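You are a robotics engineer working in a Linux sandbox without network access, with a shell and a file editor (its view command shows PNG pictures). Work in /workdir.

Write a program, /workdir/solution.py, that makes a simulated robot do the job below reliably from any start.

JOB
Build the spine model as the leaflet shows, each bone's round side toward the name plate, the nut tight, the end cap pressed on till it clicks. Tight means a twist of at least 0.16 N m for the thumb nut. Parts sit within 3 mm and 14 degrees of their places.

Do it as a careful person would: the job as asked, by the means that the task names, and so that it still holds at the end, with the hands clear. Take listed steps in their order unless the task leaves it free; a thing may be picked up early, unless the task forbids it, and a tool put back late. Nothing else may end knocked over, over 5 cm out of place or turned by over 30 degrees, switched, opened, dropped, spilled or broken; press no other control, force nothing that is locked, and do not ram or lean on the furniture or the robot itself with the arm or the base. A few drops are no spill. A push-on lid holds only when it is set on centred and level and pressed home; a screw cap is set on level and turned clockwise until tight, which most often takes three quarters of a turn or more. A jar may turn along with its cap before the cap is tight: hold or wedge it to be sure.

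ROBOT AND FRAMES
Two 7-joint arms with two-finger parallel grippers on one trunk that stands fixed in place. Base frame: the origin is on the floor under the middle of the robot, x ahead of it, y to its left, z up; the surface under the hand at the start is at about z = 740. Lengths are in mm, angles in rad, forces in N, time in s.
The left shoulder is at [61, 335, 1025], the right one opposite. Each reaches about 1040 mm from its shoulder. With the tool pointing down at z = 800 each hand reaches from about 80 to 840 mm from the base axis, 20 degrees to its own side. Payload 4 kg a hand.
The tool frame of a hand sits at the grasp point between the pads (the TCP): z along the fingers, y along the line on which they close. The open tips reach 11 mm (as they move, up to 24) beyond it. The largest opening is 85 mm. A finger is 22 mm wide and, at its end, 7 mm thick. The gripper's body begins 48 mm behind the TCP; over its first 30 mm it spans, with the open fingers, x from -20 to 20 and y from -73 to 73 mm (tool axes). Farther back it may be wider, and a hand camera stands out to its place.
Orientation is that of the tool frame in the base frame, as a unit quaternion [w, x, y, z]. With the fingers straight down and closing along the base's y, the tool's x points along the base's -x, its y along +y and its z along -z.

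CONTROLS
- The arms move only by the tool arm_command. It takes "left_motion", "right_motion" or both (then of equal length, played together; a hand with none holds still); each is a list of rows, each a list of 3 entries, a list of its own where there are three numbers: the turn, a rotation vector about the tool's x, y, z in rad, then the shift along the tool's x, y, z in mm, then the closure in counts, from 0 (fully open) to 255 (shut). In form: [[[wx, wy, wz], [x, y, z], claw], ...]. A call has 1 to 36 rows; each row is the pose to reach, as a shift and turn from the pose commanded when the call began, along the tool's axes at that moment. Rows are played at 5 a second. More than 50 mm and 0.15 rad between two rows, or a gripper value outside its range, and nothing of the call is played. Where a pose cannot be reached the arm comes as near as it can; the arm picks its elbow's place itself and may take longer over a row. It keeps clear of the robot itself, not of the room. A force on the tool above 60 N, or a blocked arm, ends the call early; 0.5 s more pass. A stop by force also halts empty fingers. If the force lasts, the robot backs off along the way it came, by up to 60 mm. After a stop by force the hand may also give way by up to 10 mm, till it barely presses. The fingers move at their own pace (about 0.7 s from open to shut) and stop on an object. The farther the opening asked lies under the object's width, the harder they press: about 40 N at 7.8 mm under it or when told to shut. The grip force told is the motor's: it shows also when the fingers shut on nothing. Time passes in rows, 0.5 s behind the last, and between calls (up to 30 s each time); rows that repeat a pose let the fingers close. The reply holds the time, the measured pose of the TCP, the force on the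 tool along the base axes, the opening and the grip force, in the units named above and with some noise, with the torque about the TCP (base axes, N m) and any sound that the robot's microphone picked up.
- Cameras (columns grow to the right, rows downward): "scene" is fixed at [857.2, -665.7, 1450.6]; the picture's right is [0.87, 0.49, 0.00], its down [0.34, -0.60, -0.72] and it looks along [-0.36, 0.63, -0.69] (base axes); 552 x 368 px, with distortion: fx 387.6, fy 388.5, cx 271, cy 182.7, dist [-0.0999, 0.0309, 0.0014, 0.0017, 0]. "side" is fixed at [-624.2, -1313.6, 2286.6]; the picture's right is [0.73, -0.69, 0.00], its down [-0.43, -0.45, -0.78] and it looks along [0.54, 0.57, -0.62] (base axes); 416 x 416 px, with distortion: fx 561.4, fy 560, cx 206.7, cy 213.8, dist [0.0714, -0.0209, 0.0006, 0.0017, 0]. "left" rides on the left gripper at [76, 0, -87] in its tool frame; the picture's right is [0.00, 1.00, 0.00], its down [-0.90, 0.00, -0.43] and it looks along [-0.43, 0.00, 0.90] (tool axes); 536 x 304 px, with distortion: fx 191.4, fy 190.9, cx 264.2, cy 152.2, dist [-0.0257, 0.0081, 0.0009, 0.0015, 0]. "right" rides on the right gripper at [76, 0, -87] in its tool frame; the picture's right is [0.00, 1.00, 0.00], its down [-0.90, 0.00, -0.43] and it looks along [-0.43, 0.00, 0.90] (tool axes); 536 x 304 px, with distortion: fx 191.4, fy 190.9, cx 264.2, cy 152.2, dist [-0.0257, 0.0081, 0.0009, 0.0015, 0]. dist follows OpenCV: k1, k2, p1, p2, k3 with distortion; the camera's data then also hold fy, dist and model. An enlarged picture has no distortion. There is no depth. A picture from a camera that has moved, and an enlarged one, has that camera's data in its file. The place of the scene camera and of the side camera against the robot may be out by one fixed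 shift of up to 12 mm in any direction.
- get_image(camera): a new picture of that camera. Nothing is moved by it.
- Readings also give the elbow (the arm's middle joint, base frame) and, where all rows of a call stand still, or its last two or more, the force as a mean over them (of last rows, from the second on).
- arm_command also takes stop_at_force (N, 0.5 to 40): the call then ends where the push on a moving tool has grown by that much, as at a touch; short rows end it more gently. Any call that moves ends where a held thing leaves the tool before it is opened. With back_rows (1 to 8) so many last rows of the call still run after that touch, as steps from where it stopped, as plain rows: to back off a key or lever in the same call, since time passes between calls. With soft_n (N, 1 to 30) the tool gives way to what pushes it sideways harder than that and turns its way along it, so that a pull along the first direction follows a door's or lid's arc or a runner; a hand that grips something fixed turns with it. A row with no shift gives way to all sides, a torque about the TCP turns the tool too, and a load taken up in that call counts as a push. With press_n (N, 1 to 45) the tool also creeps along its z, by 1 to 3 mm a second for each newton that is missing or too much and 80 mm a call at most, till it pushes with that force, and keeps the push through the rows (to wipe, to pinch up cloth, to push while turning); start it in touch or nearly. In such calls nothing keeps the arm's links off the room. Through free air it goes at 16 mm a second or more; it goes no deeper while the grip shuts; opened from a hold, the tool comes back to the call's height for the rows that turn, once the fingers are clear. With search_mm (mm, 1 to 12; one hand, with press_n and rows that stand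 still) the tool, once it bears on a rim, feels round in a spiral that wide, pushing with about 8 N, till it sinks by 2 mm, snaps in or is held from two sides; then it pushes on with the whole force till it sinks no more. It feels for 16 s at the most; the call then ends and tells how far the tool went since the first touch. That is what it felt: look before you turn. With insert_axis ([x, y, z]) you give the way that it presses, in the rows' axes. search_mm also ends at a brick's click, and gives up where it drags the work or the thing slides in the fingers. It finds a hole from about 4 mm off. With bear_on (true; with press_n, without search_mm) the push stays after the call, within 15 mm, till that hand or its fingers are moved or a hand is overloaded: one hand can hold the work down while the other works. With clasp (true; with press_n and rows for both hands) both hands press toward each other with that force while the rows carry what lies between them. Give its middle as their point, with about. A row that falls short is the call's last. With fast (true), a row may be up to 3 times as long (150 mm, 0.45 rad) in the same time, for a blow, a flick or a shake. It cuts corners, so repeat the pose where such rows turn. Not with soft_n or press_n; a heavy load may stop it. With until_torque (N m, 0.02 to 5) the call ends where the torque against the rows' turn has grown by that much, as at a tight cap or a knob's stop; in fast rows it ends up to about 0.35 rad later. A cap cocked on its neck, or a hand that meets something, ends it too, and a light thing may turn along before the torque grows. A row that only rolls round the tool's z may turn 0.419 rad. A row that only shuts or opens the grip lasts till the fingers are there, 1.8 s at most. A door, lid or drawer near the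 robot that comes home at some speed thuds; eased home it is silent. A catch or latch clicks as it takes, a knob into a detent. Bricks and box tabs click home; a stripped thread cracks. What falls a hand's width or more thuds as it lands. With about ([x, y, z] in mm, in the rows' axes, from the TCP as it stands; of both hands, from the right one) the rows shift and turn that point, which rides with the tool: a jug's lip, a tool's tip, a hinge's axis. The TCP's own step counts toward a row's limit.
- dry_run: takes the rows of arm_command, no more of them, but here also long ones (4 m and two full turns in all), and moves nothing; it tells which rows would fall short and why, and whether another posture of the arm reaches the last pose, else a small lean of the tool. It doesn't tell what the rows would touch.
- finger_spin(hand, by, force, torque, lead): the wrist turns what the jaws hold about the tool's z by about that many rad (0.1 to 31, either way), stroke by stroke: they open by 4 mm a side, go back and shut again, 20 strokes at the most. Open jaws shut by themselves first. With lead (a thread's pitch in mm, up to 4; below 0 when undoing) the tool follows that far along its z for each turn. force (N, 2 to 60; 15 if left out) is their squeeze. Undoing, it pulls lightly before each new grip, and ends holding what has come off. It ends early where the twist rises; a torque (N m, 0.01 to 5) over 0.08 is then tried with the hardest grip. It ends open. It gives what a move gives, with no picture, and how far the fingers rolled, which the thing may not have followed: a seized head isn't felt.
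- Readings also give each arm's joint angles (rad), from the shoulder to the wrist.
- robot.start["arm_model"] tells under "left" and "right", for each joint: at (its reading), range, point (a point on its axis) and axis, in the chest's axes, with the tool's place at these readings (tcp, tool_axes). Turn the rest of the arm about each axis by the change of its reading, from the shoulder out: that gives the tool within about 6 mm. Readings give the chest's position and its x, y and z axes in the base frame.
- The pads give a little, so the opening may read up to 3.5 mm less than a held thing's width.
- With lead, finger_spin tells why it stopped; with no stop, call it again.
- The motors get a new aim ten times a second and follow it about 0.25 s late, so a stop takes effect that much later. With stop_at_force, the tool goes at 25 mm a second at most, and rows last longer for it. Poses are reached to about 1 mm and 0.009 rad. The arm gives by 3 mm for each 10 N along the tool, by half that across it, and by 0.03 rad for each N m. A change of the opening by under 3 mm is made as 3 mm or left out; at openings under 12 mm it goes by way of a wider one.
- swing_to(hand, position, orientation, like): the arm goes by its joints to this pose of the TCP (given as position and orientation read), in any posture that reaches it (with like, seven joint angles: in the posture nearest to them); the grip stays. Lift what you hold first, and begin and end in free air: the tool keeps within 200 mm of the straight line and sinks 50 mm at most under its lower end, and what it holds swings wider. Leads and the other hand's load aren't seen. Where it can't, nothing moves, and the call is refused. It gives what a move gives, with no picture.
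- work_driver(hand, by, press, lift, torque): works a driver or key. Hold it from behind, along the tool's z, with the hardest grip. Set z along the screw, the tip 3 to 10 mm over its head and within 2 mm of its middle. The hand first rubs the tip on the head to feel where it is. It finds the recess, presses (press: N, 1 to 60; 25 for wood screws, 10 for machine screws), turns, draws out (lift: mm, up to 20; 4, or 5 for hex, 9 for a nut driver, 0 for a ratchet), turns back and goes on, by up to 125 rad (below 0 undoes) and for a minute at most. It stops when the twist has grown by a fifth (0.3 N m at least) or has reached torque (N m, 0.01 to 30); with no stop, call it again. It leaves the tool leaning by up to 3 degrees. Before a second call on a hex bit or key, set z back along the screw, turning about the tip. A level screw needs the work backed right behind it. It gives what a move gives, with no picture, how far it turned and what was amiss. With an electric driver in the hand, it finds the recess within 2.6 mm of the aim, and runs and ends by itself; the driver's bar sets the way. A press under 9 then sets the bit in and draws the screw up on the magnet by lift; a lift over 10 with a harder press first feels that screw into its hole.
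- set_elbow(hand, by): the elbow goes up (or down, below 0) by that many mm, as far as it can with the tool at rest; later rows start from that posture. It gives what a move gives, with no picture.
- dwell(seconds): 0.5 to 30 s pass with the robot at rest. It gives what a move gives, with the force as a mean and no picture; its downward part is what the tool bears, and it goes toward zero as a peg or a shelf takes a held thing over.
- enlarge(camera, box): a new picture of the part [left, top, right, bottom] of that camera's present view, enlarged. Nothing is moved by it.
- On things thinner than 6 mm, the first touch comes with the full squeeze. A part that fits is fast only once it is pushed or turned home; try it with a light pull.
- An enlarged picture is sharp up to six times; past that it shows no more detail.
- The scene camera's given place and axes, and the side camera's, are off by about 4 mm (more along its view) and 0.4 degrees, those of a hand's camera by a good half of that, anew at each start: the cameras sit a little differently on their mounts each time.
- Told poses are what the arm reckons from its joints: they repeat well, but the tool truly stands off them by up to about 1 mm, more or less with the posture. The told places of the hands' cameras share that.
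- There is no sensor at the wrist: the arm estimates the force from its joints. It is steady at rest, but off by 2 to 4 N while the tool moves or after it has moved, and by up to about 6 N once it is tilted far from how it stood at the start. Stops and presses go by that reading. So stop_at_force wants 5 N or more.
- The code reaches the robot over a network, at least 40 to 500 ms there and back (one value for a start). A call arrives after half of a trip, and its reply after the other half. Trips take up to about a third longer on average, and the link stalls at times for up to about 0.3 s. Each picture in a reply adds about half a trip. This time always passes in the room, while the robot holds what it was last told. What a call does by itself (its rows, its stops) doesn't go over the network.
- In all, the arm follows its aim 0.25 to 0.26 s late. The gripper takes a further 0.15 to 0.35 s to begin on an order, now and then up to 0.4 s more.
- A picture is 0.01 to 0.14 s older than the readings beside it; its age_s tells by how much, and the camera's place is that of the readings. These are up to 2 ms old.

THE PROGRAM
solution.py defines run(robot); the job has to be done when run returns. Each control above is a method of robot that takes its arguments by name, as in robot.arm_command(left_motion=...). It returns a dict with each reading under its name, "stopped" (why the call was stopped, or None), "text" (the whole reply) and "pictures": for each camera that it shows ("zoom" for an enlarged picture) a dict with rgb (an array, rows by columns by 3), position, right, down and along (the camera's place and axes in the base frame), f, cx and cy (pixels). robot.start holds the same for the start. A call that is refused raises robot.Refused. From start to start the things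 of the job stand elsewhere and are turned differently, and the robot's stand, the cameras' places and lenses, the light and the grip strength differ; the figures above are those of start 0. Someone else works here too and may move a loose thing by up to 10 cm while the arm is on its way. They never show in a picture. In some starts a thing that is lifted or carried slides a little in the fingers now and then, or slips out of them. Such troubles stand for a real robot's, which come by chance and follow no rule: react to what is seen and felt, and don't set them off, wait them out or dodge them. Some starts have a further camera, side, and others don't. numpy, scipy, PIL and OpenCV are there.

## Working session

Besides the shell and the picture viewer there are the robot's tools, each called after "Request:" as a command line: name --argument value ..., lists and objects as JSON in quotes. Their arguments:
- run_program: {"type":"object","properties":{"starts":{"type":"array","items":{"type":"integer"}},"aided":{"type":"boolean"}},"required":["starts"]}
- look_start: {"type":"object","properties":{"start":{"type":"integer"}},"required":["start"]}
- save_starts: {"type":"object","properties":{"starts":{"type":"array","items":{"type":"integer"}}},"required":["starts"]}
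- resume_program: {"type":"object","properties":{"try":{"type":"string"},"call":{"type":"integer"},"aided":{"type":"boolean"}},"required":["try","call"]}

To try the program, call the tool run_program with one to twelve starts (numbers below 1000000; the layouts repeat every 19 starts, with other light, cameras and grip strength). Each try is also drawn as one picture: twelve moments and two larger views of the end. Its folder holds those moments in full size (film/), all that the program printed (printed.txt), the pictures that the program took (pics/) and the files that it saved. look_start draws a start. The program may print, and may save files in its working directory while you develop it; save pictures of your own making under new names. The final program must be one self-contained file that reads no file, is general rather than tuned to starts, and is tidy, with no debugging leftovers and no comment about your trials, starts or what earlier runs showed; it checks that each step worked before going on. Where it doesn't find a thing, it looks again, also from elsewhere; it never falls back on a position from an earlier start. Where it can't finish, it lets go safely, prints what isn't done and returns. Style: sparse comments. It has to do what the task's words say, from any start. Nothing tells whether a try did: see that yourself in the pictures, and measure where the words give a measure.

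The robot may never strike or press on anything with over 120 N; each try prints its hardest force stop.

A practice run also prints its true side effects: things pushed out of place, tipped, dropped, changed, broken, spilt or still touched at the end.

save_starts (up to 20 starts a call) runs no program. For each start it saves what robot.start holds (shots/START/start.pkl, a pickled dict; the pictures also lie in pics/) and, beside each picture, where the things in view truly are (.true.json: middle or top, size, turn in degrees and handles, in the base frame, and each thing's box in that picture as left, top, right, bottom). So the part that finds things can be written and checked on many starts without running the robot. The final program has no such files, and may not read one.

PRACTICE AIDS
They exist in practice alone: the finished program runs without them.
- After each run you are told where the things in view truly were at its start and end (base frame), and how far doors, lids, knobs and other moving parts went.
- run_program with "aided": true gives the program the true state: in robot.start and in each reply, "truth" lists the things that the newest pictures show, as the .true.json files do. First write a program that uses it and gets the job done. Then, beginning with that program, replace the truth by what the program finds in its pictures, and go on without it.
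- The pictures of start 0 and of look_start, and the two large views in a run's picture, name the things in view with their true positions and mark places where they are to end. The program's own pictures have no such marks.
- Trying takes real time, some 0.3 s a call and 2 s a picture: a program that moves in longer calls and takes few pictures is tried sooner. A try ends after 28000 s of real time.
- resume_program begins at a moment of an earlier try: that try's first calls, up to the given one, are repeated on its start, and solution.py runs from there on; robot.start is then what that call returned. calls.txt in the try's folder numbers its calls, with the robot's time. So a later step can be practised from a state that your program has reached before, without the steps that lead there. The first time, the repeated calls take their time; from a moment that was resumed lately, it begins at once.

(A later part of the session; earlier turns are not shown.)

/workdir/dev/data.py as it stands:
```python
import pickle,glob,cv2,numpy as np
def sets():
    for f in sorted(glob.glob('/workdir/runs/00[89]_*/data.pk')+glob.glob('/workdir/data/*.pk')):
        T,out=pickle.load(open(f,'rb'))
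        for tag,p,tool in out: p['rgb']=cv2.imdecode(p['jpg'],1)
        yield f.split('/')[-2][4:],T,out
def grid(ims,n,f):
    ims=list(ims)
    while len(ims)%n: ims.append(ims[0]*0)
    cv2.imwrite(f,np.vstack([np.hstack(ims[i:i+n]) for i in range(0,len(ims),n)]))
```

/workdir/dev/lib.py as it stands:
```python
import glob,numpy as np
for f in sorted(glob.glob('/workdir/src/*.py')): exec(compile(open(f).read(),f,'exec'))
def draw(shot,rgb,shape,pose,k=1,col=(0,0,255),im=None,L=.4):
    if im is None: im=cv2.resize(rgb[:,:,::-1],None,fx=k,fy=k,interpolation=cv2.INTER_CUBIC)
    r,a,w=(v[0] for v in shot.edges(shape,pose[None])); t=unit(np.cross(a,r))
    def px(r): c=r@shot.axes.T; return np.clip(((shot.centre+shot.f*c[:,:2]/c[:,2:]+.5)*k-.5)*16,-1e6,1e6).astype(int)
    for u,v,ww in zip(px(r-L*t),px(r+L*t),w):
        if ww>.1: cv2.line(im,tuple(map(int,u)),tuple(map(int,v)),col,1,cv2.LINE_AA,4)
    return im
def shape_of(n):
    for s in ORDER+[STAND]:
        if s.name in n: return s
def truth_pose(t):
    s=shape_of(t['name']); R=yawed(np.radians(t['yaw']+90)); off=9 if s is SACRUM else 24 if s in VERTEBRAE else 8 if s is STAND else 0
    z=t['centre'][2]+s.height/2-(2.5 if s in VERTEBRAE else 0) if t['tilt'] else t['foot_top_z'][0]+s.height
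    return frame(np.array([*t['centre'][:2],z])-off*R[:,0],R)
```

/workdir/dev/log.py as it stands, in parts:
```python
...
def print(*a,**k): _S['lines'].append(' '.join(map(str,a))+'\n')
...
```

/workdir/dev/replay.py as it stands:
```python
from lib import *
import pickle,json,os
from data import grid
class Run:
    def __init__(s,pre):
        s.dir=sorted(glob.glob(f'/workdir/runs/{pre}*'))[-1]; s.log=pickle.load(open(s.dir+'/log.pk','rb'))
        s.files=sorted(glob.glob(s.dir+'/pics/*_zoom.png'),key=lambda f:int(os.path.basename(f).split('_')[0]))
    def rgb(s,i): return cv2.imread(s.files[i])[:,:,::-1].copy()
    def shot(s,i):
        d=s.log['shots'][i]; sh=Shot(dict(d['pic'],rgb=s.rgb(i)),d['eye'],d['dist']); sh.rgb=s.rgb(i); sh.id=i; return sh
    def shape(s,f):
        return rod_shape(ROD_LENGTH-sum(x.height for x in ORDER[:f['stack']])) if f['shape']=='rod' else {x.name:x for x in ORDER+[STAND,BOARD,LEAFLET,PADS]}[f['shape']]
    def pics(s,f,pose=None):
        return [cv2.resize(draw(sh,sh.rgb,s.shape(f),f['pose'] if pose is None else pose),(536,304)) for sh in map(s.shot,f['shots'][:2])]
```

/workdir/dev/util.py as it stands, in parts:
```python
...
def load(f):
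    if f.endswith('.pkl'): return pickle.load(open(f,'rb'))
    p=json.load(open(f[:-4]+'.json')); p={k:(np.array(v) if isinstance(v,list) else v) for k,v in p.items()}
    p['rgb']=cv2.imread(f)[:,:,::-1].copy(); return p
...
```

```bash
cd /workdir && cat src/h_job.py; cat dev/mk.sh; cat dev/log.py; cat dev/exp2.py
```

```text
# ---------------------------------------------------------------- the job

SURVEY_Z, TOUCH, TWIST, PATIENCE = 1105.0, 7.0, 0.22, 30
DOWNWARD = slant(np.pi, 0)


class Job:
    def __init__(self, robot):
        self.link = Link(robot)
        self.arms = [Arm(self.link, name) for name in ("left", "right")]
        self.planner, self.scene = Planner(self.arms), Scene()
        self.chooser = Chooser(self.planner, self.scene)
        self.held, self.surveys, self.misses = None, 0, 0
        self.knows_table, self.knows_rod = False, True
        self.tight = self.clicked = False

    @property
    def holding(self):
        return self.held is not None and self.held.arm.holds(self.held.grip.width)

    def travel(self, arm, posture, T):
        self.rest(self.planner.other(arm))
        self.planner.travel(arm, posture, T, self.scene.prisms())

    def rest(self, arm):
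        if np.abs(arm.joints - arm.resting).max() > 0.05:
            self.planner.travel(arm, arm.resting, None, self.scene.prisms())

    def enter(self, options, width):
        """Of the options (arm, ways, their costs), goes to the start of the best way."""
        found = []
        for arm, ways, extras in options:
            costs, postures = self.planner.reach(arm, ways, self.scene.prisms(), [hand_spheres(width)] * len(ways[0]))
            found += [(cost, arm, way, posture) for cost, way, posture in zip(costs + extras, ways, postures)]
        found = [option for option in found if np.isfinite(option[0])]
        if not found:
            raise Trouble("the place is out of reach")
        _, arm, way, posture = min(found, key=lambda option: option[0])
        self.travel(arm, posture, way[0])
        arm.set_width(width)
        arm.go(way[0])
        return arm, way

    def survey(self):
        """Looks over the whole table with both hands, each time from somewhat other places."""
        wide, near = [], []
        shift = RANDOM.uniform([-110, -120, 0], [0, 120, 0]) * (self.surveys > 0)
        self.surveys += 1
        for arm, y in zip(self.arms, (190, -320)):
            for x in (615, 400):
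                self.enter([(arm, [[frame(shift + [x, y, SURVEY_Z], DOWNWARD)]], 0)], OPEN)
                arm.calibrate()
                wide.append(arm.look([680, 0.8 * y, TABLE_Z], 520))
                near += [arm.look([x + dx, y + dy, TABLE_Z], 240) for dx in (-65, 120) for dy in (-150, 150)]
            self.enter([(arm, [[frame([330, 340 * arm.side, SURVEY_Z], DOWNWARD)]], 0)], OPEN)
            arm.resting = arm.joints
        self.scene.find_stand(wide, near)
        self.scene.find_parts(near)
        self.knows_table = True

    def inspect(self, plan):
        arm, thing = plan.arm, plan.thing
        views, posture, width = self.chooser.viewing(plan)
        self.travel(arm, posture, views[0])
        arm.set_width(width)
        return self.scene.measure(thing, arm.looks(views, thing.middle, 2 * thing.shape.radius + 45))

    def fetch(self, shape):
        things = [thing for thing in self.scene.loose if thing.shape is shape]
        if not things:
            self.knows_table = self.knows_rod = False
            raise Trouble(f"the {shape.name} is not to be seen")
        thing, patience = min(things, key=lambda thing: thing.failures), 3
        try:
            plan = self.chooser.choose(things, self.arms, roughly=True)
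            thing, expected = plan.thing, plan.thing.middle
            if not self.inspect(plan):
                patience = 1
                raise Trouble(f"the {shape.name} is not where it was seen")
            if norm(thing.middle - expected) > 14:
                return
            try:
                self.pick(self.chooser.choose([thing], self.arms))
            except Beyond:
                self.drag(thing)
        except Trouble:
            thing.failures += 1
            if thing.failures >= patience:
                self.scene.mirages.append(thing)
                self.knows_table = False
            raise

    def drag(self, thing):
        arm, way = self.enter(self.chooser.dragging(thing), 0)
        shift = (way[2] - way[1])[:3, 3]
        try:
            if not arm.feel(shifted(way[1], -20 * UP), TOUCH - 1, 22):
                raise Trouble(f"the {thing.shape.name} is not to be felt")
            arm.press(TOUCH, shift)
            thing.pose = shifted(thing.pose, shift)
        finally:
            arm.aim = arm.pose
            arm.go(shifted(arm.aim, 45 * UP))

    def pick(self, plan):
        arm, thing, grip = plan.arm, plan.thing, plan.grip
        shape, T = thing.shape, thing.pose @ grip.tool
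        arm.set_width(grip.width + PLAY)
        self.travel(arm, plan.posture, above(T))
        try:
            arm.feel(T, TOUCH + 1, 10)
            if apart(arm.pose, T)[0] > 2.5:
                raise Trouble(f"the fingers met something beside the {shape.name}")
            seen = fit([arm.look(thing.middle, 2 * shape.radius + 25)], shape, thing.pose, [2, 2, 0.5, 0, 0, 0.04])
            if not seen.plausible or apart(seen.pose, thing.pose)[0] > 4:
                raise Trouble(f"the {shape.name} is not between the fingers")
            arm.set_width(grip.width - SQUEEZE)
            if not arm.holds(grip.width):
                raise Trouble(f"the fingers did not close properly on the {shape.name}")
        except Trouble:
            arm.set_width(grip.width + PLAY)
            arm.go(above(T))
            raise
        self.held, self.misses = plan, 0
        self.scene.loose = [other for other in self.scene.loose if other is not thing]
        arm.load = np.c_[apply(inv(grip.tool), shape.balls[:, :3]), shape.balls[:, 3]]
        arm.go(above(T), 25)

    def let_go(self):
        arm, grip = self.held.arm, self.held.grip
        self.held, arm.load = None, arm.load[:0]
        arm.move(shifted(arm.aim, (arm.pose - arm.aim)[2, 3] * UP))
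        arm.set_width(grip.width + PLAY)

    def lay_down(self):
        _, arm, thing, grip, _, aside = self.held
        pose, posture = self.chooser.laying_place(arm, thing, grip, aside)
        T = pose @ grip.tool
        self.travel(arm, posture, above(T))
        arm.feel(shifted(T, -3 * UP), TOUCH, 13)
        thing.pose = shifted(pose, (self.scene.level(pose[:3, 3])[0] - thing.shape.lowest(pose)) * UP)
        self.scene.loose.append(thing)
        self.let_go()
        arm.go(above(T))

    def find_rod(self, arm, views):
        scene = self.scene
        if self.tight:
            mark, pose = NUT, shifted(scene.stand, scene.stack_height * UP)
        else:
            mark, pose = rod_shape(ROD_LENGTH - scene.stack_height), scene.tip
        rod = fit(arm.looks(views, pose[:3, 3] - 10 * UP, 70), mark, pose, [2.5, 2.5, 0.6, 0, 0, 0])
        if rod.score < 0.22 and rod.snug < 0.54:
            self.knows_table = False
            raise Trouble("the rod is not where it was seen")
        scene.stand = shifted(scene.stand, (rod.pose - pose)[:3, 3] * [1, 1, 0])

    def in_hand(self, arm, shape, tool):
        """The grip as it really is."""
        pose = arm.pose @ inv(tool)
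        shots = [arm.look(apply(pose, shape.middle), 2 * shape.radius + 25)]
        firm = fit(shots, shape, pose, [1.5, 1.5, 0.5, 0, 0, 0.05 * (shape.turns < 3)])
        free = fit(shots, shape, pose, [3, 3, 2, 0.12, 0.12, 0.08 * (shape.turns < 3)])
        found = free if free.snug > firm.snug + 0.08 else firm
        if not found.plausible:
            raise Trouble(f"the {shape.name} does not sit in the fingers as it should")
        return inv(found.pose) @ arm.pose

    def lower(self, arm, seated, drop):
        """Slides the part down the rod; drop is how far over its seat it meets the tip."""
        def height():
            return arm.pose[2, 3] - seated[2, 3]

        arm.move(shifted(seated, (drop + 4) * UP))
        if drop > 25:
            arm.move(shifted(seated, (drop - 10) * UP), 2, stop_at_force=TOUCH - 1)
            if height() > drop - 4:
                return False
        for wiggle in (0, 0, 0.05, -0.05):
            aim = frame(seated[:3, 3], yawed(wiggle) @ seated[:3, :3])
            if wiggle:
                arm.move(shifted(aim, (height() + 3) * UP))
            if self.holding:
                arm.feel(shifted(aim, -4 * UP), TOUCH + 60 * abs(wiggle), 11)
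            if height() < 4 or not self.holding:
                break
        return height() < 4 and self.holding

    def withdraw(self, arm, over):
        """Draws the part up off the rod again. Tells whether it came free."""
        for _ in range(3):
            if self.holding and arm.pose[2, 3] < over[2, 3] - 6:
                arm.move(over, 8, stop_at_force=TOUCH + 2)
        return self.holding and arm.pose[2, 3] > over[2, 3] - 6

    def mount(self):
        _, arm, thing, grip, _, _ = self.held
        shape, scene = thing.shape, self.scene
        self.misses += 1
        cost, way, posture = self.chooser.threading(arm, thing, grip)
        if not np.isfinite(cost):
            raise Trouble(f"the {shape.name} cannot go on the rod as it is held")
        self.travel(arm, posture, way[0])
        self.find_rod(arm, way[:2])
        seat = frame(scene.seat(shape)[:3, 3], (way[4] @ inv(grip.tool))[:3, :3])
        seated, drop = seat @ self.in_hand(arm, shape, grip.tool), scene.drop(shape)
        over = shifted(seated, (drop + 12) * UP)
        arm.go(over)
        self.link.heard = ""
        felt = self.lower(arm, seated, drop)
        if not felt and self.withdraw(arm, over):
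            raise Trouble(f"the {shape.name} did not go down the rod")
        self.let_go()
        arm.move(arm.aim @ frame([0, 0, -55]))
        if not felt:
            self.knows_table = self.knows_rod = False
            raise Trouble(f"the {shape.name} was lost at the rod")
        seen = fit([arm.look(apply(seat, shape.middle), 2 * shape.radius + 35)], shape, seat, [1, 1, 1, 0, 0, 0.04])
        if seen.score < 0.25 or apart(seen.pose, seat)[0] > 3:
            self.knows_rod = False
            raise Trouble(f"the {shape.name} is not to be seen in its place")
        scene.stack.append(shape)

    def check_rod(self):
        """Looks whether the next part is on the rod after all, and takes it again if it hangs there."""
        scene = self.scene
        shape = ORDER[len(scene.stack)]
        seat, drop = scene.seat(shape), scene.drop(shape)
        perches = [seat, shifted(seat, max(0, drop - THREAD_LENGTH) * UP), shifted(seat, drop * UP)]
        for perch in perches[:3 if drop > THREAD_LENGTH + 3 else 1]:
            ways = [[frame(perch[:3, 3], slant(k * np.pi / 6 + turn, 0.9)) @ frame([-15, 0, -100]) for turn in (0, 0.4)]
                    for k in range(12)]
            arm, way = self.enter([(arm, ways, 0) for arm in self.arms], OPEN)
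            shots = arm.looks(way, apply(perch, shape.middle), 2 * shape.radius + 55)
            seeds = perch @ turns(shape.turns if perch is seat else 36)
            seen = fit(shots, shape, seeds, [2, 2, 2.5, 0.02, 0.02, 0.05])
            if seen.score > SURE and apart(seen.pose, seat)[0] < 4:
                scene.stack.append(shape)
                break
            if seen.score > SURE:
                self.pick(self.chooser.choose([Thing(shape, seen.pose)], self.arms))
                break
        self.knows_rod = True

    def doubt_top(self):
        self.scene.stack.pop()
        self.knows_table = self.knows_rod = False

    def tighten(self):
        scene, options = self.scene, []
        home = shifted(scene.stand, scene.stack_height * UP)
        centre = home[:3, 3] + (tip_reach(NUT.holds[0].width) - NUT.height - 1) * UP
        for arm in self.arms:
            back = unit((arm.points[1] - centre) * [1, 1, 0])
            ways = [[frame(centre + d, turn[:3, :3] @ DOWNWARD) for d in (55 * back + 30 * UP, 20 * back + 22 * UP, 0)]
                    for turn in turns(12)]
            options.append((arm, ways, 0))
        arm, way = self.enter(options, OPEN)

        def measure(poses):
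            shots = []
            for pose in poses:
                arm.go(frame(pose[:3, 3], plumb(arm.aim)))
                if pose is not way[1]:
                    shots.append(arm.look(home[:3, 3], 60))
            nut = fit(shots, NUT, [home, scene.seat(NUT)], [2, 2, 2, 0, 0, 0])
            if nut.score < SURE:
                self.doubt_top()
                raise Trouble("the thumb nut is not to be seen on the rod")
            return nut.pose[:3, 3]

        centre[:2] = measure(way)[:2]
        stopped = None
        for _ in range(6):
            stopped = arm.spin(centre, 4 * np.pi, TWIST)
            if stopped:
                arm.spin(centre, 0.7, 1.4 * TWIST)
                break
        arm.set_width(OPEN)
        gap = measure(way[::-1])[2] - home[2, 3]
        if "twist" not in str(stopped) or gap > 2.5:
            raise Trouble("the thumb nut is not tight yet")
        self.tight = True

    def press_cap(self):
        top = self.scene.seat(CAP)[:3, 3]
        leans = np.repeat([0, 0.1, 0.2, 0.3], 12)
        poses = [frame(top, slant(k * np.pi / 6, lean)) @ frame([0, 0, -tip_reach(0)]) for k, lean in enumerate(leans)]
        ways = [[shifted(T, 20 * UP), shifted(T, 6 * UP)] for T in poses]
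        arm, way = self.enter([(arm, ways, 15 * leans) for arm in self.arms], 0)
        try:
            arm.move(shifted(way[1], -14 * UP), 2, stop_at_force=TOUCH - 1)
            if arm.pose[2, 3] < way[1][2, 3] - 11.5:
                self.doubt_top()
                raise Trouble("the end cap is not to be felt")
            for force in (15, 25, 35, 45, 45):
                arm.press(force)
                if "snap" in self.link.heard or "click" in self.link.heard:
                    self.clicked = True
                    return
            raise Trouble("the end cap did not click")
        finally:
            arm.aim = arm.pose
            arm.go(way[0])

    def step(self):
        stack = self.scene.stack
        if self.held and not self.holding:
            print(f"The {self.held.thing.shape.name} slipped out of the fingers.")
            self.knows_table = False
            self.knows_rod &= norm((self.held.arm.pose - self.scene.stand)[:2, 3]) > 60
            self.let_go()
        elif self.held and self.held.aside is None and self.knows_table and self.misses < 3:
            self.mount()
        elif self.held:
            self.lay_down()
        elif not self.knows_table:
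            self.survey()
        elif not self.knows_rod:
            self.check_rod()
        elif NUT in stack and not self.tight:
            self.tighten()
        elif CAP in stack:
            self.press_cap()
        else:
            self.fetch(ORDER[len(stack)])

    def build(self):
        for arm in self.arms:
            arm.move(shifted(arm.pose, max(0, SURVEY_Z - arm.pose[2, 3]) * UP))
            arm.resting = arm.joints
        steps, reached = 0, 0
        while not self.clicked and steps < PATIENCE:
            steps += 1
            try:
                self.step()
            except Trouble as why:
                print(f"Trouble: {why}.")
                self.planner.whim = min(self.planner.whim + 0.7, 3)
            if len(self.scene.stack) > reached:
                steps, reached, self.planner.whim = 0, len(self.scene.stack), 0

    def finish(self):
        for action in (lambda: self.held and self.lay_down(), *(lambda a=arm: self.rest(a) for arm in self.arms)):
            try:
                action()
            except Trouble as why:
                print(f"Trouble: {why}.")
        left = [shape.name for shape in ORDER[len(self.scene.stack):]]
        if left:
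            print("Not on the rod:", ", ".join(left))
        if not self.tight:
            print("The thumb nut is not tight.")
        print("The spine model is built." if self.clicked else "The end cap has not clicked.")


def run(robot):
    job = Job(robot)
    job.build()
    job.finish()
#!/bin/bash
cd /workdir; cat src/*.py > solution.py; [ "$1" = final ] || cat dev/log.py $1 >> solution.py; python3 -m py_compile solution.py && rm -rf __pycache__


# ---- development log
import pickle as _pk, time as _time, os as _os, traceback as _tb
_LOG={'calls':[],'shots':[],'fits':[],'events':[]}; _S={'lines':[]}
_print=print
def print(*a,**k): _S['lines'].append(' '.join(map(str,a))+'\n')
def _say(*a):
    print(f"[{_S['job'].link.now['t']:.0f}|{_S['n']}]",*a,flush=True)
def _r(v,k=1): return '('+' '.join(f'{x+0:g}' for x in np.round(np.asarray(v,float).ravel(),k))+')'
class _Robot:
    def __init__(s,r): s._r=r; s.start=r.start; s.Refused=r.Refused
    def __getattr__(s,name):
        def call(**k):
            _S['n']+=1
            try: out=getattr(s._r,name)(**k)
            except s.Refused as e:
                n=_S['job'].link.now; _LOG['events'].append(('refused',name,k,{x:n[x] for x in n if 'joint' in x},str(e))); raise
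            if name=='swing_to':
                n=_S['job'].link.now; _LOG['events'].append(('swung',name,k,{x:n[x] for x in n if 'joint' in x},out[k['hand']+'_joint angles'],out['t']-n['t']))
            _S['reply']=out
            if name!='enlarge': _LOG['calls'].append((_S['n'],name,{a:(np.array([[*r[0],*r[1],r[2]] for r in b[-1:]],np.float32) if 'motion' in a else b) for a,b in k.items()},{a:b for a,b in out.items() if a not in('pictures','text','truth','arm_model')}))
            if name!='enlarge':
                if out.get('stopped') and 'as much as was asked' not in out['stopped']: _say('STOP',name,out['stopped'][:150])
                if out.get('heard'): _say('HEARD',out['heard'])
                if name=='finger_spin': _say('spin',out.get('fingers rolled'),out[k['hand']+'_position'])
            return out
        return call
_shot_init=Shot.__init__
def _init(s,picture,eye,distance):
    _shot_init(s,picture,eye,distance); s.id=len(_LOG['shots'])
    _LOG['shots'].append(dict(n=_S['n'],pic={k:v for k,v in picture.items() if k!='rgb'},eye=eye,dist=distance,truth=_S['reply'].get('truth')))
Shot.__init__=_init
_fit=fit
def fit(shots,shape,seeds,spread,tries=1500):
    r=_fit(shots,shape,seeds,spread,tries); who=__import__('sys')._getframe(1).f_code.co_name
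    if who=='search': who=__import__('sys')._getframe(2).f_code.co_name
    if who not in('sightings','fallen'):
        s0=np.reshape(seeds,(-1,4,4))[0]
        _LOG['fits'].append(dict(who=who,shots=[s.id for s in shots],shape=shape.name,seeds=np.array(seeds) if np.size(seeds)<200 else s0,spread=spread,pose=r.pose,score=r.score,snug=r.snug,stack=len(_S['job'].scene.stack)))
        if who not in('<genexpr>','<listcomp>') and (who!='find_stand' or shape is not STAND): _say(f"  {who[:9]} {shape.name[:6]} {r.score:.2f}/{r.snug:.2f} d",_r((r.pose-s0)[:3,3]),_r(np.degrees(rotvec(r.pose[:3,:3]@s0[:3,:3].T)),0),'#',shots[0].id)
    return r
def _wrap(cls,name,before=None,after=None):
    f=getattr(cls,name)
    def g(s,*a,**k):
        if before: before(s,*a)
        r=f(s,*a,**k)
        if after: after(s,r,*a)
        return r
    setattr(cls,name,g)
def _pick(s,p): _say('PICK',p.thing.shape.name,p.arm.name,'pitch',round(np.degrees(np.arccos(-p.grip.tool[2,2]))),'w',round(p.grip.width,1),'at',_r(p.thing.middle),'lean',round(np.degrees(lean_of(p.thing.pose))),'ASIDE' if p.aside is not None else '')
_wrap(Job,'pick',_pick,lambda s,r,p:_say('  held',p.arm.width,p.arm.read('gripper_force')))
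_wrap(Scene,'measure',None,lambda s,r,t,sh:_say('  measured',r,t.shape.name[:6],_r(t.middle),_r(t.pose[2,:3],2),round(match(sh,t.shape,t.pose[None])[0],2),'#',sh[0].id))
_wrap(Job,'drag',lambda s,t:_say('DRAG',t.shape.name,_r(t.middle)),lambda s,r,t:_say('  to',_r(t.middle)))
_wrap(Job,'lower',None,lambda s,r,arm,seated,drop,*a:_say('  lowered',r,_r((arm.pose-seated)[:3,3]),'F',_r(arm.read('contact_force')),'w',arm.width,'rod',_r(s.scene.stand[:2,3])))
_wrap(Job,'survey',None,lambda s,r:_say('SURVEY #%d stand'%len(_LOG['shots']),_r(s.scene.stand[:3,3]),_r(np.degrees(yaw_of(s.scene.stand))),' '.join(t.shape.name[:3]+_r(t.middle[:2],0)+('L%d'%np.degrees(lean_of(t.pose)))*int(lean_of(t.pose)>.5) for t in s.scene.loose)))
def _feel(s,r,T,*a):
    if r: _say('  touch',_r((s.pose-T)[:3,3]),_r(s.read('contact_force')))
_wrap(Arm,'feel',None,_feel)
def _move(s,r,T,*a):
    if not r and not s.is_at(T) and abs((s.pose-T)[2,3])<2: _say('SHORT',_r((s.pose-T)[:3,3]),_r(rotvec(s.pose[:3,:3]@T[:3,:3].T),3),'F',_r(s.read('contact_force')),'q',_r(s.joints,2))
_wrap(Arm,'move',None,_move)
_wrap(Arm,'press',None,lambda s,r,f,*a:_say('pressed',f,_r(s.pose[:3,3]),_r(s.read('contact_force'))))
_ji=Job.__init__
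def _jinit(s,robot): _S['job']=s; _ji(s,robot)
Job.__init__=_jinit
_run=run
def run(robot):
    _S['n']=0; t0=_time.process_time(); _LOG['truth']=robot.start.get('truth')
    try: _run(_Robot(robot))
    except Exception: print(_tb.format_exc()); _print(_tb.format_exc()[-600:])
    finally:
        _LOG['end']=_S['reply'].get('truth'); _pk.dump(_LOG,open('log.pk','wb')); open('log.txt','w').write(''.join(_S['lines']))
        _print('calls',_S['n'],'cpu',round(_time.process_time()-t0),'troubles',sum('Trouble' in l for l in _S['lines']),'|',_S['lines'][-1][:200])


# ---- sabotage, then the job
def _run(robot):
    job=Job(robot); sc=job.scene; ch=job.chooser
    for arm in job.arms:
        arm.move(shifted(arm.pose, max(0, SURVEY_Z - arm.pose[2, 3]) * UP)); arm.resting = arm.joints
    job.survey()
    def regrip(shape,Rs,spots=None):
        t=[t for t in sc.loose if t.shape is shape][0]
        try:
            job.inspect(ch.only_to_look(t,job.arms))
            offered=[g for g in grips(shape,t.pose) if any(shape.lowest(laid(shape,R,g))<12 for R in Rs)]
            plans=ch.pickings(t,t.pose,offered,job.arms); best=None
            for spot in (spots or [])+sc.free_spots(t)[:4]:
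                for plan in plans[:10]+plans[10::len(plans)//15+1]:
                    poses=np.vstack([frame(spot)@turns(12)@x for R in Rs for x in [laid(shape,R,plan.grip)] if shape.lowest(x)<12])
                    c,q=ch.laying(plan.arm,t,plan.grip,poses); c=c+plan.cost
                    if c.min()<(best[0] if best else np.inf): best=(c.min(),plan._replace(aside=poses[c.argmin()]))
                if best: break
            if not best: return _print('no plan',shape.name)
            job.pick(best[1]); job.lay_down(); _print('laid',shape.name,_r(t.middle-sc.stand[:3,3],0),round(np.degrees(lean_of(t.pose))))
        except Trouble as e:
            _print('setup trouble',shape.name,e)
            if job.held: job.lay_down() if job.holding else job.let_go()
    regrip(NUT,[np.eye(3)],[[420,y,740.] for y in(0,-100,100,-200,200)]); regrip(NUT,[rot([0,s*np.pi/2,0]) for s in(1,-1)]); regrip(NUT,[rot([0,np.pi,0])])
    if RANDOM.integers(1)==0: regrip(NUT,[rot([0,np.pi,0])],[apply(sc.stand,[73+15+9,y,-14]) for y in(0,15,-15,30,-30,45,-45)])
    for s in (COLLAR,CAP): regrip(s,[np.eye(3)],[[420,y,740.] for y in(0,-100,100,-200,200)]); regrip(s,[rot([0,k*np.pi/2,0]) for k in(1,-1)])
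    _say('SETUP DONE'); _print('setup ends at call',_S['n'])
    job.knows_table=False
    job.build(); job.finish()
```

```bash
cd /workdir && ls runs | tail -12; grep -n -B12 -A3 "out of reach" runs/036_start67/log.txt | cut -c1-220 | head -80; cat dev/rebuild.py; cat dev/tr.sh; cat dev/ed.py; cat dev/py
```

```text
031_start73
031_start74
032_start63
032_start74
033_start13
033_start2
034_start13
034_start67
035_start67
035_start8
036_start67
036_start8
51-[315|174]   measure end ca 0.81/0.62 d (-0.1 -0.1 0) (0 0 0) # 39
52-[315|174]   measured True end ca (758.8 -205.1 757) (0 0 1) 0.81 # 39
53-[315|174] PICK end cap right pitch 0 w 14 at (758.8 -205.1 757) lean 0 ASIDE
54-[327|179]   pick end ca 0.69/0.73 d (-0.1 1.1 -0.1) (0 0 0) # 41
55-[330|181]   held 13.5 42.4
56-[342|186]   touch (-0.4 0.2 3) (-0.6 0 2)
57-[351|195]   measure end ca 0.74/0.58 d (0 0.2 0) (0 0 0) # 42
58-[351|195]   measured True end ca (419.9 1 748) (0 0 1) 0.74 # 42
59-[351|195] PICK end cap right pitch 45 w 14 at (419.9 1 748) lean 0 ASIDE
60-[363|200]   pick end ca 0.70/0.71 d (-0.8 0.2 -0.1) (0 0 0) # 44
61-[366|202]   held 13.5 26.1
62-[384|211] SETUP DONE
63:Trouble: the place is out of reach.
64:Trouble: the place is out of reach.
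65:Trouble: the place is out of reach.
66:Trouble: the place is out of reach.
67:Trouble: the place is out of reach.
68:Trouble: the place is out of reach.
69:Trouble: the place is out of reach.
70:Trouble: the place is out of reach.
71:Trouble: the place is out of reach.
72:Trouble: the place is out of reach.
73:Trouble: the place is out of reach.
74:Trouble: the place is out of reach.
75:Trouble: the place is out of reach.
76:Trouble: the place is out of reach.
77:Trouble: the place is out of reach.
78:Trouble: the place is out of reach.
79:Trouble: the place is out of reach.
80-[475|321] SURVEY #110 stand (601.1 -131.4 763) (-0.4) dis(495 -108) red(728 26) dis(535 -452) sac(641 -261) dis(595 2) dis(616 -430) dis(602 -371) gre(420 72) blu(605 105) thu(387 -70) pur(752 173) dis(628 -528) end(4
81-[502|327]   measure sacrum 0.70/0.65 d (0.2 -0.4 0) (0 0 0) # 110
82-[502|327]   measured True sacrum (640.8 -263.1 778.7) (0 0 1) 0.7 # 110
from replay import *
from fake import FakeRobot
def rig():
    link=Link(FakeRobot(0)); arms=[Arm(link,'left'),Arm(link,'right')]; pl=Planner(arms)
    for a in arms:
        c,q=pl.reach(a,[[frame([330,a.side*340,1100],slant(np.pi,0))]],[prism(frame(),(0,0),2500,50)],[hand_spheres(85)]); link.now[a.name+'_joint angles']=q[0]; a.resting=q[0]
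    return link,arms,pl
def scene_of(r,n):
    sc=Scene(); F=r.log['fits']
    sc.board=[f for f in F if f['shape']=='board'][1]['pose']; sc.leaflet=[f for f in F if f['shape']=='leaflet'][0]['pose']
    sc.stand=[f for f in F if f['shape']=='stand' and len(f['shots'])>3][0]['pose']; sc.stack=ORDER[:n]
    return sc
def why(pl,sc,thing,pose=None):
    pose=thing.pose if pose is None else pose
    P=sc.prisms(thing); from collections import Counter; C=Counter(); best=[]
    for g in grips(thing.shape,pose):
        T=pose@g.tool; way=picking_way(T); hands=picking_hands(g.width)
        rooms=np.array([[hand_room(W[None],h,[p]).min() for p in P] for W,h in zip(way,hands)]).min(0)
        pitch=round(np.degrees(np.arccos(min(1,-T[2,2]))))
        if rooms.min()<LEAST_ROOM: C['hand',int(rooms.argmin())]+=1; continue
        for a in pl.arms:
            _,q=a.postures(way[0][None])
            if not len(q): C['noIK',a.name]+=1; continue
            q2,ok=a.solve(T,q,5); ok&=a.slack(q2)>0
            if not ok.any(): C['noIK2',a.name]+=1; continue
            h=hands[0][hands[0][:,3]>15]
            cl=np.minimum(pl.clearance(a,q,P,h),pl.clearance(a,q2,P,h))[ok]; i=cl.argmax()
            c,r=a.spheres(np.array([q[ok][i],q2[ok][i]]),h); m=np.array([free_room(c,r,[p]).min(0) for p in P])
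            best.append((round(float(cl[i]),1),a.name,pitch,round(np.degrees(yaw_of(T))),tuple(map(int,np.unravel_index(m.argmin(),m.shape))),round(float(a.slack(q2[ok][i])),2)))
    print(len(P),'prisms',dict(C)); print(sorted(best,reverse=True)[:8])
#!/bin/bash
# troubles of tries, each with the pick before it
for d in /workdir/runs/$1*; do echo "== $(basename $d)"; awk '/PICK/{p=$0;next} /Trouble|slipped|HEARD.*(thud|crack)|STOP (arm|swing)|check_ro|Traceback/{if(p&&!/spin|pressed|snap/)print p;p="";print}' $d/log.txt | sed 's/-tipped vertebra//; s/; the commanded pose is now the measured one//; s/stopped in row//' | grep -v "^Trouble.*held thing" | cut -c1-${2:-125} | uniq -c | sed 's/^ *1 //'; done
def sub(p,a,b,n=None):
    p=p if '/' in p else [f for f in __import__('glob').glob(f'/workdir/src/{p}_*.py')][0]
    s=open(p).read(); assert a in s,(p,a); assert n or s.count(a)==1,('many',p,a); open(p,'w').write(s.replace(a,b))
#!/bin/bash
PYTHONPATH=$PYTHONPATH:/workdir/dev:/workdir exec python3 "$@"
```

```bash
cd /workdir && cat dev/replay.py dev/fake.py; export OMP_NUM_THREADS=1 OPENBLAS_NUM_THREADS=1; cat > dev/t30.py <<'E'
from rebuild import *
import pickle
r=Replay('036_start67') if 'Replay' in dir() else None
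L=pickle.load(open('/workdir/runs/036_start67/log.pk','rb'))
for n,name,a,o in L['calls']:
    if 211<=n<=260: print(n,name,a.get('hand'),np.round(a.get('position',[0]),0), o['t'])
E
dev/py dev/t30.py 2>&1 | tail -50
```

```text
from lib import *
import pickle,json,os
from data import grid
class Run:
    def __init__(s,pre):
        s.dir=sorted(glob.glob(f'/workdir/runs/{pre}*'))[-1]; s.log=pickle.load(open(s.dir+'/log.pk','rb'))
        s.files=sorted(glob.glob(s.dir+'/pics/*_zoom.png'),key=lambda f:int(os.path.basename(f).split('_')[0]))
    def rgb(s,i): return cv2.imread(s.files[i])[:,:,::-1].copy()
    def shot(s,i):
        d=s.log['shots'][i]; sh=Shot(dict(d['pic'],rgb=s.rgb(i)),d['eye'],d['dist']); sh.rgb=s.rgb(i); sh.id=i; return sh
    def shape(s,f):
        return rod_shape(ROD_LENGTH-sum(x.height for x in ORDER[:f['stack']])) if f['shape']=='rod' else {x.name:x for x in ORDER+[STAND,BOARD,LEAFLET,PADS]}[f['shape']]
    def pics(s,f,pose=None):
        return [cv2.resize(draw(sh,sh.rgb,s.shape(f),f['pose'] if pose is None else pose),(536,304)) for sh in map(s.shot,f['shots'][:2])]
from lib import *
import pickle,json
class FakeRobot:
    class Refused(Exception): pass
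    def __init__(s,n): s.start=pickle.load(open(f'/workdir/shots/{n}/start.pkl','rb'))
def truth(n):
    T={}
    for f in glob.glob(f'/workdir/shots/{n}/pics/*.true.json'):
        for t in json.load(open(f))['things']: T[(t['name'],tuple(t['centre']))]=t
    return list(T.values())
def true_scene(n):
    T=truth(n); sc=Scene(); st=[t for t in T if 'stand' in t['name']][0]
    sc.stand=frame([st['centre'][0]-8,st['centre'][1],762.5]); sc.board=sc.stand@frame([58,0,-13.5])
    x,y,w={0:(253,258,.5),2:(263,255,-5.1),1:(252,225,-4.1),10:(238,318,-1.7),13:(243,290,-2.8),18:(254,275,-1.3),8:(252,262,3.8),9:(257,252,-5.7),6:(240,265,2.8)}.get(n,(242,270,0))
    sc.leaflet=sc.stand@frame([x,y,-22.5],yawed(np.radians(w)))
    for t in T:
        if t is st: continue
        s=shape_of(t['name']); P=truth_pose(t)
        if t['tilt']:
            c=np.array(t['centre']); best=None
            if t['tilt']>80: R=rot([0,np.pi/2,0]); R=yawed(np.radians(t['yaw']-90))@R; P=frame([*c[:2],740])@s.resting(R)
            else:
                for a in np.arange(24)*np.pi/12:
                    R=rot(np.radians(t['tilt'])*np.array([np.cos(a),np.sin(a),0]))@P[:3,:3]
                    Q=frame(c-R@(s.middle+[0,0,2.5*(s in VERTEBRAE)]),R)
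                    pts=apply(Q,np.vstack([[x+r*np.cos(w)+k*aa,y+r*np.sin(w)+k*b,-s.height] for x,y,aa,b,r,top in s.blocks[:1] for w in np.arange(12)*np.pi/6 for k in (-1,1)]))
                    pen=np.maximum(sc.level(pts)-pts[:,2],0).sum()
                    if best is None or pen<best[0]: best=(pen,Q)
                P=best[1]
        sc.loose.append(Thing(s,P))
    return sc
211 arm_command None [0] 383.7
212 arm_command None [0] 384.5
213 arm_command None [0] 386.5
214 swing_to left [ 440.  391. 1195.] 388.7
215 swing_to left [ 530.  311. 1173.] 391.0
216 swing_to left [ 604.  277. 1105.] 393.1
217 arm_command None [0] 393.9
223 swing_to left [ 522.  269. 1105.] 396.6
224 arm_command None [0] 397.4
230 swing_to left [ 504.  292. 1145.] 399.6
231 swing_to left [ 559.  222. 1105.] 401.6
232 arm_command None [0] 403.3
238 swing_to left [ 602.  185. 1105.] 406.3
239 arm_command None [0] 407.1
245 swing_to left [ 589.  260. 1105.] 409.4
246 arm_command None [0] 410.3
252 swing_to left [ 600.  279. 1105.] 412.2
253 arm_command None [0] 413.1
259 swing_to left [ 507.  263. 1105.] 415.9
260 arm_command None [0] 416.7
```

```bash
cd /workdir && grep -n "PICK thumb" runs/036_start67/log.txt | tail -1; awk '/\[1[0-9][0-9][0-9]\||\[2[0-9][0-9][0-9]\||Trouble|slipped/' runs/036_start67/log.txt | tail -110 | cut -c1-150; python3 - <<'E'
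import pickle,glob,numpy as np
for f in sorted(glob.glob('/workdir/shots/*/start.pkl'),key=lambda s:int(s.split('/')[-2])):
    s=pickle.load(open(f,'rb')); print(f.split('/')[-2],np.round(s['left_position']),np.round(s['right_position']),end=' | ')
E
```

```text
250:[1556|923] PICK thumb nut right pitch 30 w 29.5 at (388.7 -71.9 746.5) lean 0 
[1271|756]   find_rod rod 0.47/0.66 d (-0.7 -0.6 0) (0 0 0) # 207
[1271|757]   in_hand disc 0.71/0.74 d (0.1 0.5 -0.2) (0 0 0) # 209
[1271|757]   in_hand disc 0.72/0.85 d (0.1 0.3 -1.3) (0 0 0) # 209
[1281|762]   lowered True (-0.2 0.2 -1.2) F (1.5 0.8 3.6) w 33.6 rod (602 -134.1)
[1285|766]   mount disc 0.52/0.60 d (-0.4 0.3 0) (0 0 0) # 210
[1306|775]   measure purple 0.59/0.69 d (-0.1 -0.1 0) (0 0 0) # 211
[1306|775]   measured True purple (752.6 171.9 761.5) (0 0 1) 0.59 # 211
[1306|775] PICK purple-tipped vertebra left pitch 15 w 40.4 at (752.6 171.9 761.5) lean 0 ASIDE
[1318|780]   pick purple 0.51/0.66 d (-0.1 -0.1 -0.1) (0 0 0) # 213
[1322|782]   held 40.8 41.5
[1356|799]   measure purple 0.66/0.66 d (0 0.1 0) (0 0 0) # 214
[1356|799]   measured True purple (691.5 167 761.5) (0 0 1) 0.66 # 214
[1356|799] PICK purple-tipped vertebra right pitch 30 w 40.4 at (691.5 167 761.5) lean 0 
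[1367|804]   pick purple 0.67/0.77 d (-0.7 0.2 0) (0 0 0) # 216
[1371|806]   held 40.8 41.1
[1390|818]   find_rod rod 0.43/0.71 d (-0.2 -0.3 -0.2) (0 0 0) # 217
[1390|819]   in_hand purple 0.47/0.71 d (-1.5 0.1 -0.3) (0 0 7) # 219
[1390|819]   in_hand purple 0.47/0.76 d (-1.2 0.3 -0.3) (-1 2 8) # 219
[1400|824]   lowered True (0.3 -0.1 -1.7) F (0.2 -1.2 3.9) w 40.5 rod (601.8 -134.4)
[1403|828]   mount purple 0.52/0.71 d (-0.3 -0.4 -0.7) (0 0 0) # 220
[1413|835]   measure disc 0.88/0.54 d (-1.2 -0.7 0) (0 0 0) # 221
[1413|835]   measured True disc (495.2 -111.2 749.6) (-0.06 -0.21 0.98) 0.91 # 221
[1413|835] PICK disc right pitch 15 w 34.0 at (495.2 -111.2 749.6) lean 12 
[1422|840]   pick disc 0.70/0.86 d (0.4 0.6 -0.1) (0 0 0) # 223
[1425|842]   held 33.6 41.8
[1438|849]   find_rod rod 0.49/0.71 d (-0.3 0.3 -0.1) (0 0 0) # 224
[1438|850]   in_hand disc 0.73/0.80 d (0 0.9 -0.2) (0 0 0) # 226
[1438|850]   in_hand disc 0.73/0.89 d (0 0.6 -0.8) (1 0 0) # 226
[1446|855]   lowered True (0.3 -0.3 -1.5) F (0.8 0.3 5.3) w 33.6 rod (601.5 -134.1)
[1450|859]   mount disc 0.57/0.76 d (0.2 -0.1 -0.2) (0 0 0) # 227
[1464|868]   measured True steel  (475.3 -11 751.6) (-0.99 0 0.16) 0.64 # 228
[1464|868] PICK steel collar right pitch 46 w 22 at (475.3 -11 751.6) lean 81 ASIDE
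[1487|877]   pick steel  0.65/0.63 d (-0.2 0.4 -0.2) (0 0 0) # 230
[1491|879]   held 20.4 25.3
[1514|893]   measure steel  0.92/0.71 d (-0.2 -0.5 0) (0 0 0) # 231
[1514|893]   measured True steel  (475.1 -10.7 744.5) (0 0 1) 0.92 # 231
[1514|893] PICK steel collar right pitch 45 w 22 at (475.1 -10.7 744.5) lean 0 
[1524|898]   pick steel  0.93/0.93 d (-0.3 0.2 0) (0 0 0) # 233
[1528|900]   held 20.4 25.3
[1535|906]   find_rod rod 0.61/0.68 d (0.5 -0.4 0) (0 0 0) # 234
[1535|907]   in_hand steel  0.62/0.73 d (0.1 -0.2 0) (0 0 0) # 236
[1535|907]   in_hand steel  0.61/0.72 d (0 -0.2 0.3) (0 -1 0) # 236
[1543|912]   touch (-0.1 0.2 4.6) (0 -1.4 -1.3)
[1543|912]   lowered True (-0.1 0.2 0.6) F (0 -1.4 -1.3) w 20.4 rod (602.1 -134.5)
[1547|916]   mount steel  0.68/0.81 d (0 0.3 0.2) (0 0 0) # 237
[1556|923]   measure thumb  0.89/0.48 d (-0.7 -0.1 0) (0 0 0) # 238
[1556|923]   measured True thumb  (388.7 -71.9 746.5) (0 0 1) 0.89 # 238
[1556|923] PICK thumb nut right pitch 30 w 29.5 at (388.7 -71.9 746.5) lean 0 
[1567|928]   pick thumb  0.86/0.53 d (-0.4 1 -0.1) (0 0 0) # 240
[1571|930]   held 30.0 42.5
[1577|936]   find_rod rod 0.41/0.64 d (0 0 -0.2) (0 0 0) # 241
[1577|937]   in_hand thumb  0.76/0.61 d (0.5 1.2 0) (0 0 0) # 243
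[1577|937]   in_hand thumb  0.81/0.45 d (0.2 0.6 -2.5) (1 -1 0) # 243
[1583|941]   touch (0.5 1.1 4.4) (1.2 0.4 -0.4)
[1583|941]   lowered True (0.5 1.1 0.4) F (1.2 0.4 -0.4) w 29.7 rod (602.1 -134.5)
[1587|945]   mount thumb  0.88/0.54 d (-0.4 0.5 -0.3) (0 0 0) # 244
[1596|954]   measure thumb  0.60/0.59 d (-0.2 0.5 3.2) (0 0 0) # 245
[1598|957] spin 12.566 [601.9, -133.4, 1033.1]
[1655|960] spin 12.566 [601.6, -133.4, 1032.8]
[1712|963] STOP finger_spin the twist at the wrist rose to the torque asked for
[1712|963] spin 12.13 [601.7, -133.6, 1031.6]
[1776|966] STOP finger_spin the twist at the wrist rose to the torque asked for
[1776|966] spin 0.14 [601.3, -133.6, 1033.3]
[1793|972]   measure thumb  0.73/0.68 d (-1.3 1 -3.5) (0 0 0) # 247
[1806|980]   measured True end ca (484.5 135.3 749.2) (-0.99 0 -0.15) 0.59 # 249
[1806|980] PICK end cap right pitch 47 w 14 at (484.5 135.3 749.2) lean 99 ASIDE
[1817|985]   pick end ca 0.59/0.58 d (-0.4 0.1 0) (0 0 0) # 251
[1820|987]   held 15.9 34.8
[1858|1005]   measured True end ca (483 143.8 748.8) (-1 0 -0.09) 0.66 # 252
[1858|1005] PICK end cap left pitch 60 w 14 at (483 143.8 748.8) lean 95 ASIDE
[1876|1012]   pick end ca 0.36/0.58 d (1.4 3 -0.4) (0 0 0) # 254
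[1880|1014]   held 15.9 35.3
[1910|1030]   measured True end ca (482.1 148.1 747.6) (-1 0 -0.01) 0.59 # 255
[1910|1030] PICK end cap left pitch 33 w 14 at (482.1 148.1 747.6) lean 91 
[1929|1037]   pick end ca 0.41/0.60 d (-0.4 -0.7 0) (0 0 0) # 257
[1932|1039]   held 15.9 32.6
[1942|1046]   find_rod thumb  0.53/0.49 d (-0.9 2.3 -2.5) (0 0 0) # 258
[1942|1047]   in_hand end ca 0.50/0.46 d (-1.2 1.5 -0.6) (0 0 0) # 260
[1942|1047]   in_hand end ca 0.56/0.55 d (-0.6 1.5 -1.8) (5 10 0) # 260
[1948|1051]   touch (0.9 -0.6 8.3) (1 -2.3 2.7)
[1951|1052]   touch (0.8 -0.4 8.4) (1.3 -2.7 3.2)
[1957|1056]   lowered True (1 -0.5 3.9) F (2.3 -2.5 9.4) w 15.9 rod (601.2 -132.2)
[1958|1058] HEARD thud
[1960|1060]   mount end ca 0.03/0.17 d (0 1.5 -1.8) (0 0 0) # 261
Trouble: the end cap is not to be seen in its place.
[1973|1068]   check_rod end ca 0.20/0.40 d (-1.3 2.1 -4.4) (0 0 -30) # 262
Trouble: the end cap is not to be seen.
[2030|1110] SURVEY #284 stand (603.5 -131.4 763) (-4.8) end(499 -264)L177
[2043|1117]   check_rod end ca 0.18/0.37 d (-3.4 -4.2 -6) (0 1 180) # 284
[2062|1127]   measured True end ca (499.4 -266 748.1) (-0.01 -0.01 -1) 0.69 # 286
[2062|1127] PICK end cap left pitch 132 w 14 at (499.4 -266 748.1) lean 179 ASIDE
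[2073|1132]   pick end ca 0.75/0.89 d (0 0.1 -0.2) (0 0 0) # 288
[2076|1134]   held 13.5 29.3
[2110|1150]   measured True end ca (493.7 -259.5 750.6) (0.44 -0.53 -0.72) 0.69 # 289
[2121|1157]   measured True end ca (494.1 -260.5 750.6) (0.46 -0.56 -0.69) 0.58 # 291
[2121|1157] PICK end cap right pitch 121 w 14 at (494.1 -260.5 750.6) lean 134 ASIDE
[2131|1162]   pick end ca 0.59/0.65 d (-1.1 -1 -0.2) (0 0 0) # 293
[2135|1164]   held 14.1 42.9
[2146|1168]   touch (0.6 -0.2 3.6) (-2 -1.1 1)
[2170|1182]   measured True end ca (494.2 -261.3 747.1) (0.87 -0.5 0.02) 0.49 # 294
[2170|1182] PICK end cap left pitch 31 w 14 at (494.2 -261.3 747.1) lean 89 
[2179|1187]   pick end ca 0.49/0.81 d (-0.1 -0.3 0) (0 0 0) # 296
[2183|1189]   held 13.5 28.9
[2196|1197]   find_rod thumb  0.59/0.50 d (-2.8 -0.7 -2.2) (0 0 0) # 297
[2196|1198]   in_hand end ca 0.57/0.65 d (-0.1 0.2 -0.3) (0 0 0) # 299
[2196|1198]   in_hand end ca 0.59/0.72 d (0.9 0.1 -0.7) (0 1 0) # 299
[2202|1202]   lowered True (-0.1 -0.1 -0.4) F (-1.5 0.6 6.3) w 13.5 rod (600.7 -132.1)
[2205|1206]   mount end ca 0.57/0.72 d (0.1 -0.1 -0.1) (0 0 0) # 300
[2231|1216] HEARD snap
[2234|1216] pressed 15 (601 -131.9 1066) (-0.6 -1.5 14.9)
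0 [ 447.  105. 1055.] [ 530. -336. 1015.] | 1 [ 454.   73. 1068.] [ 441. -409. 1095.] | 2 [ 450.   94. 1076.] [ 431. -331. 1104.] | 3 [ 513.  179. 1002.] [ 480. -255.  999.] | 4 [ 541.   56. 1092.] [ 450. -378. 1063.] | 5 [ 429.  166. 1055.] [ 492. -233. 1071.] | 6 [ 506.  196. 1045.] [ 498. -215. 1014.] | 7 [ 516.  169. 1016.] [ 423. -182. 1083.] | 8 [ 431.  161. 1081.] [ 488. -239. 1044.] | 9 [ 447.  107. 1098.] [ 432. -331. 1090.] | 10 [ 543.   32. 1095.] [ 442. -445. 1096.] | 11 [ 526.  140. 1023.] [ 472. -269. 1016.] | 12 [ 508.  194. 1029.] [ 489. -237. 1012.] | 13 [456.  55. 997.] [ 499. -535.  997.] | 14 [ 543.    5. 1066.] [ 502. -532. 1052.] | 15 [ 376.    4. 1019.] [ 503. -380. 1077.] | 16 [ 431.  160. 1078.] [ 515. -173.  998.] | 17 [ 506.  197. 1050.] [ 485. -245. 1016.] | 18 [ 454.   72. 1065.] [ 521. -488.  998.] | 
```

```bash
cd /workdir && cat dev/show.py; export OMP_NUM_THREADS=1 OPENBLAS_NUM_THREADS=1; dev/py dev/show.py 036_start67 249 250 251 252 253 255 256 260 294 295
```

```text
from replay import *
import sys
r=Run(sys.argv[1]); ims=[]
for i in map(int,sys.argv[2:]):
    F=[f for f in r.log['fits'] if i in f['shots'] and len(f['shots'])<4]; sh=r.shot(i)
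    if F: f=max(F,key=lambda f:f['score']+f['snug']); im=draw(sh,sh.rgb,r.shape(f),f['pose'],L=.8); t=f"{i} {f['who'][:7]} {f['score']:.2f}/{f['snug']:.2f} {f['pose'][2,:3].round(1)}"
    else: im=sh.rgb[:,:,::-1].copy(); t=str(i)
    im=cv2.resize(im,(536,304))[:,60:-60].copy(); cv2.putText(im,t,(4,16),0,.5,(255,0,0),2); ims.append(im)
grid(ims,3,'pics/p.png')
```

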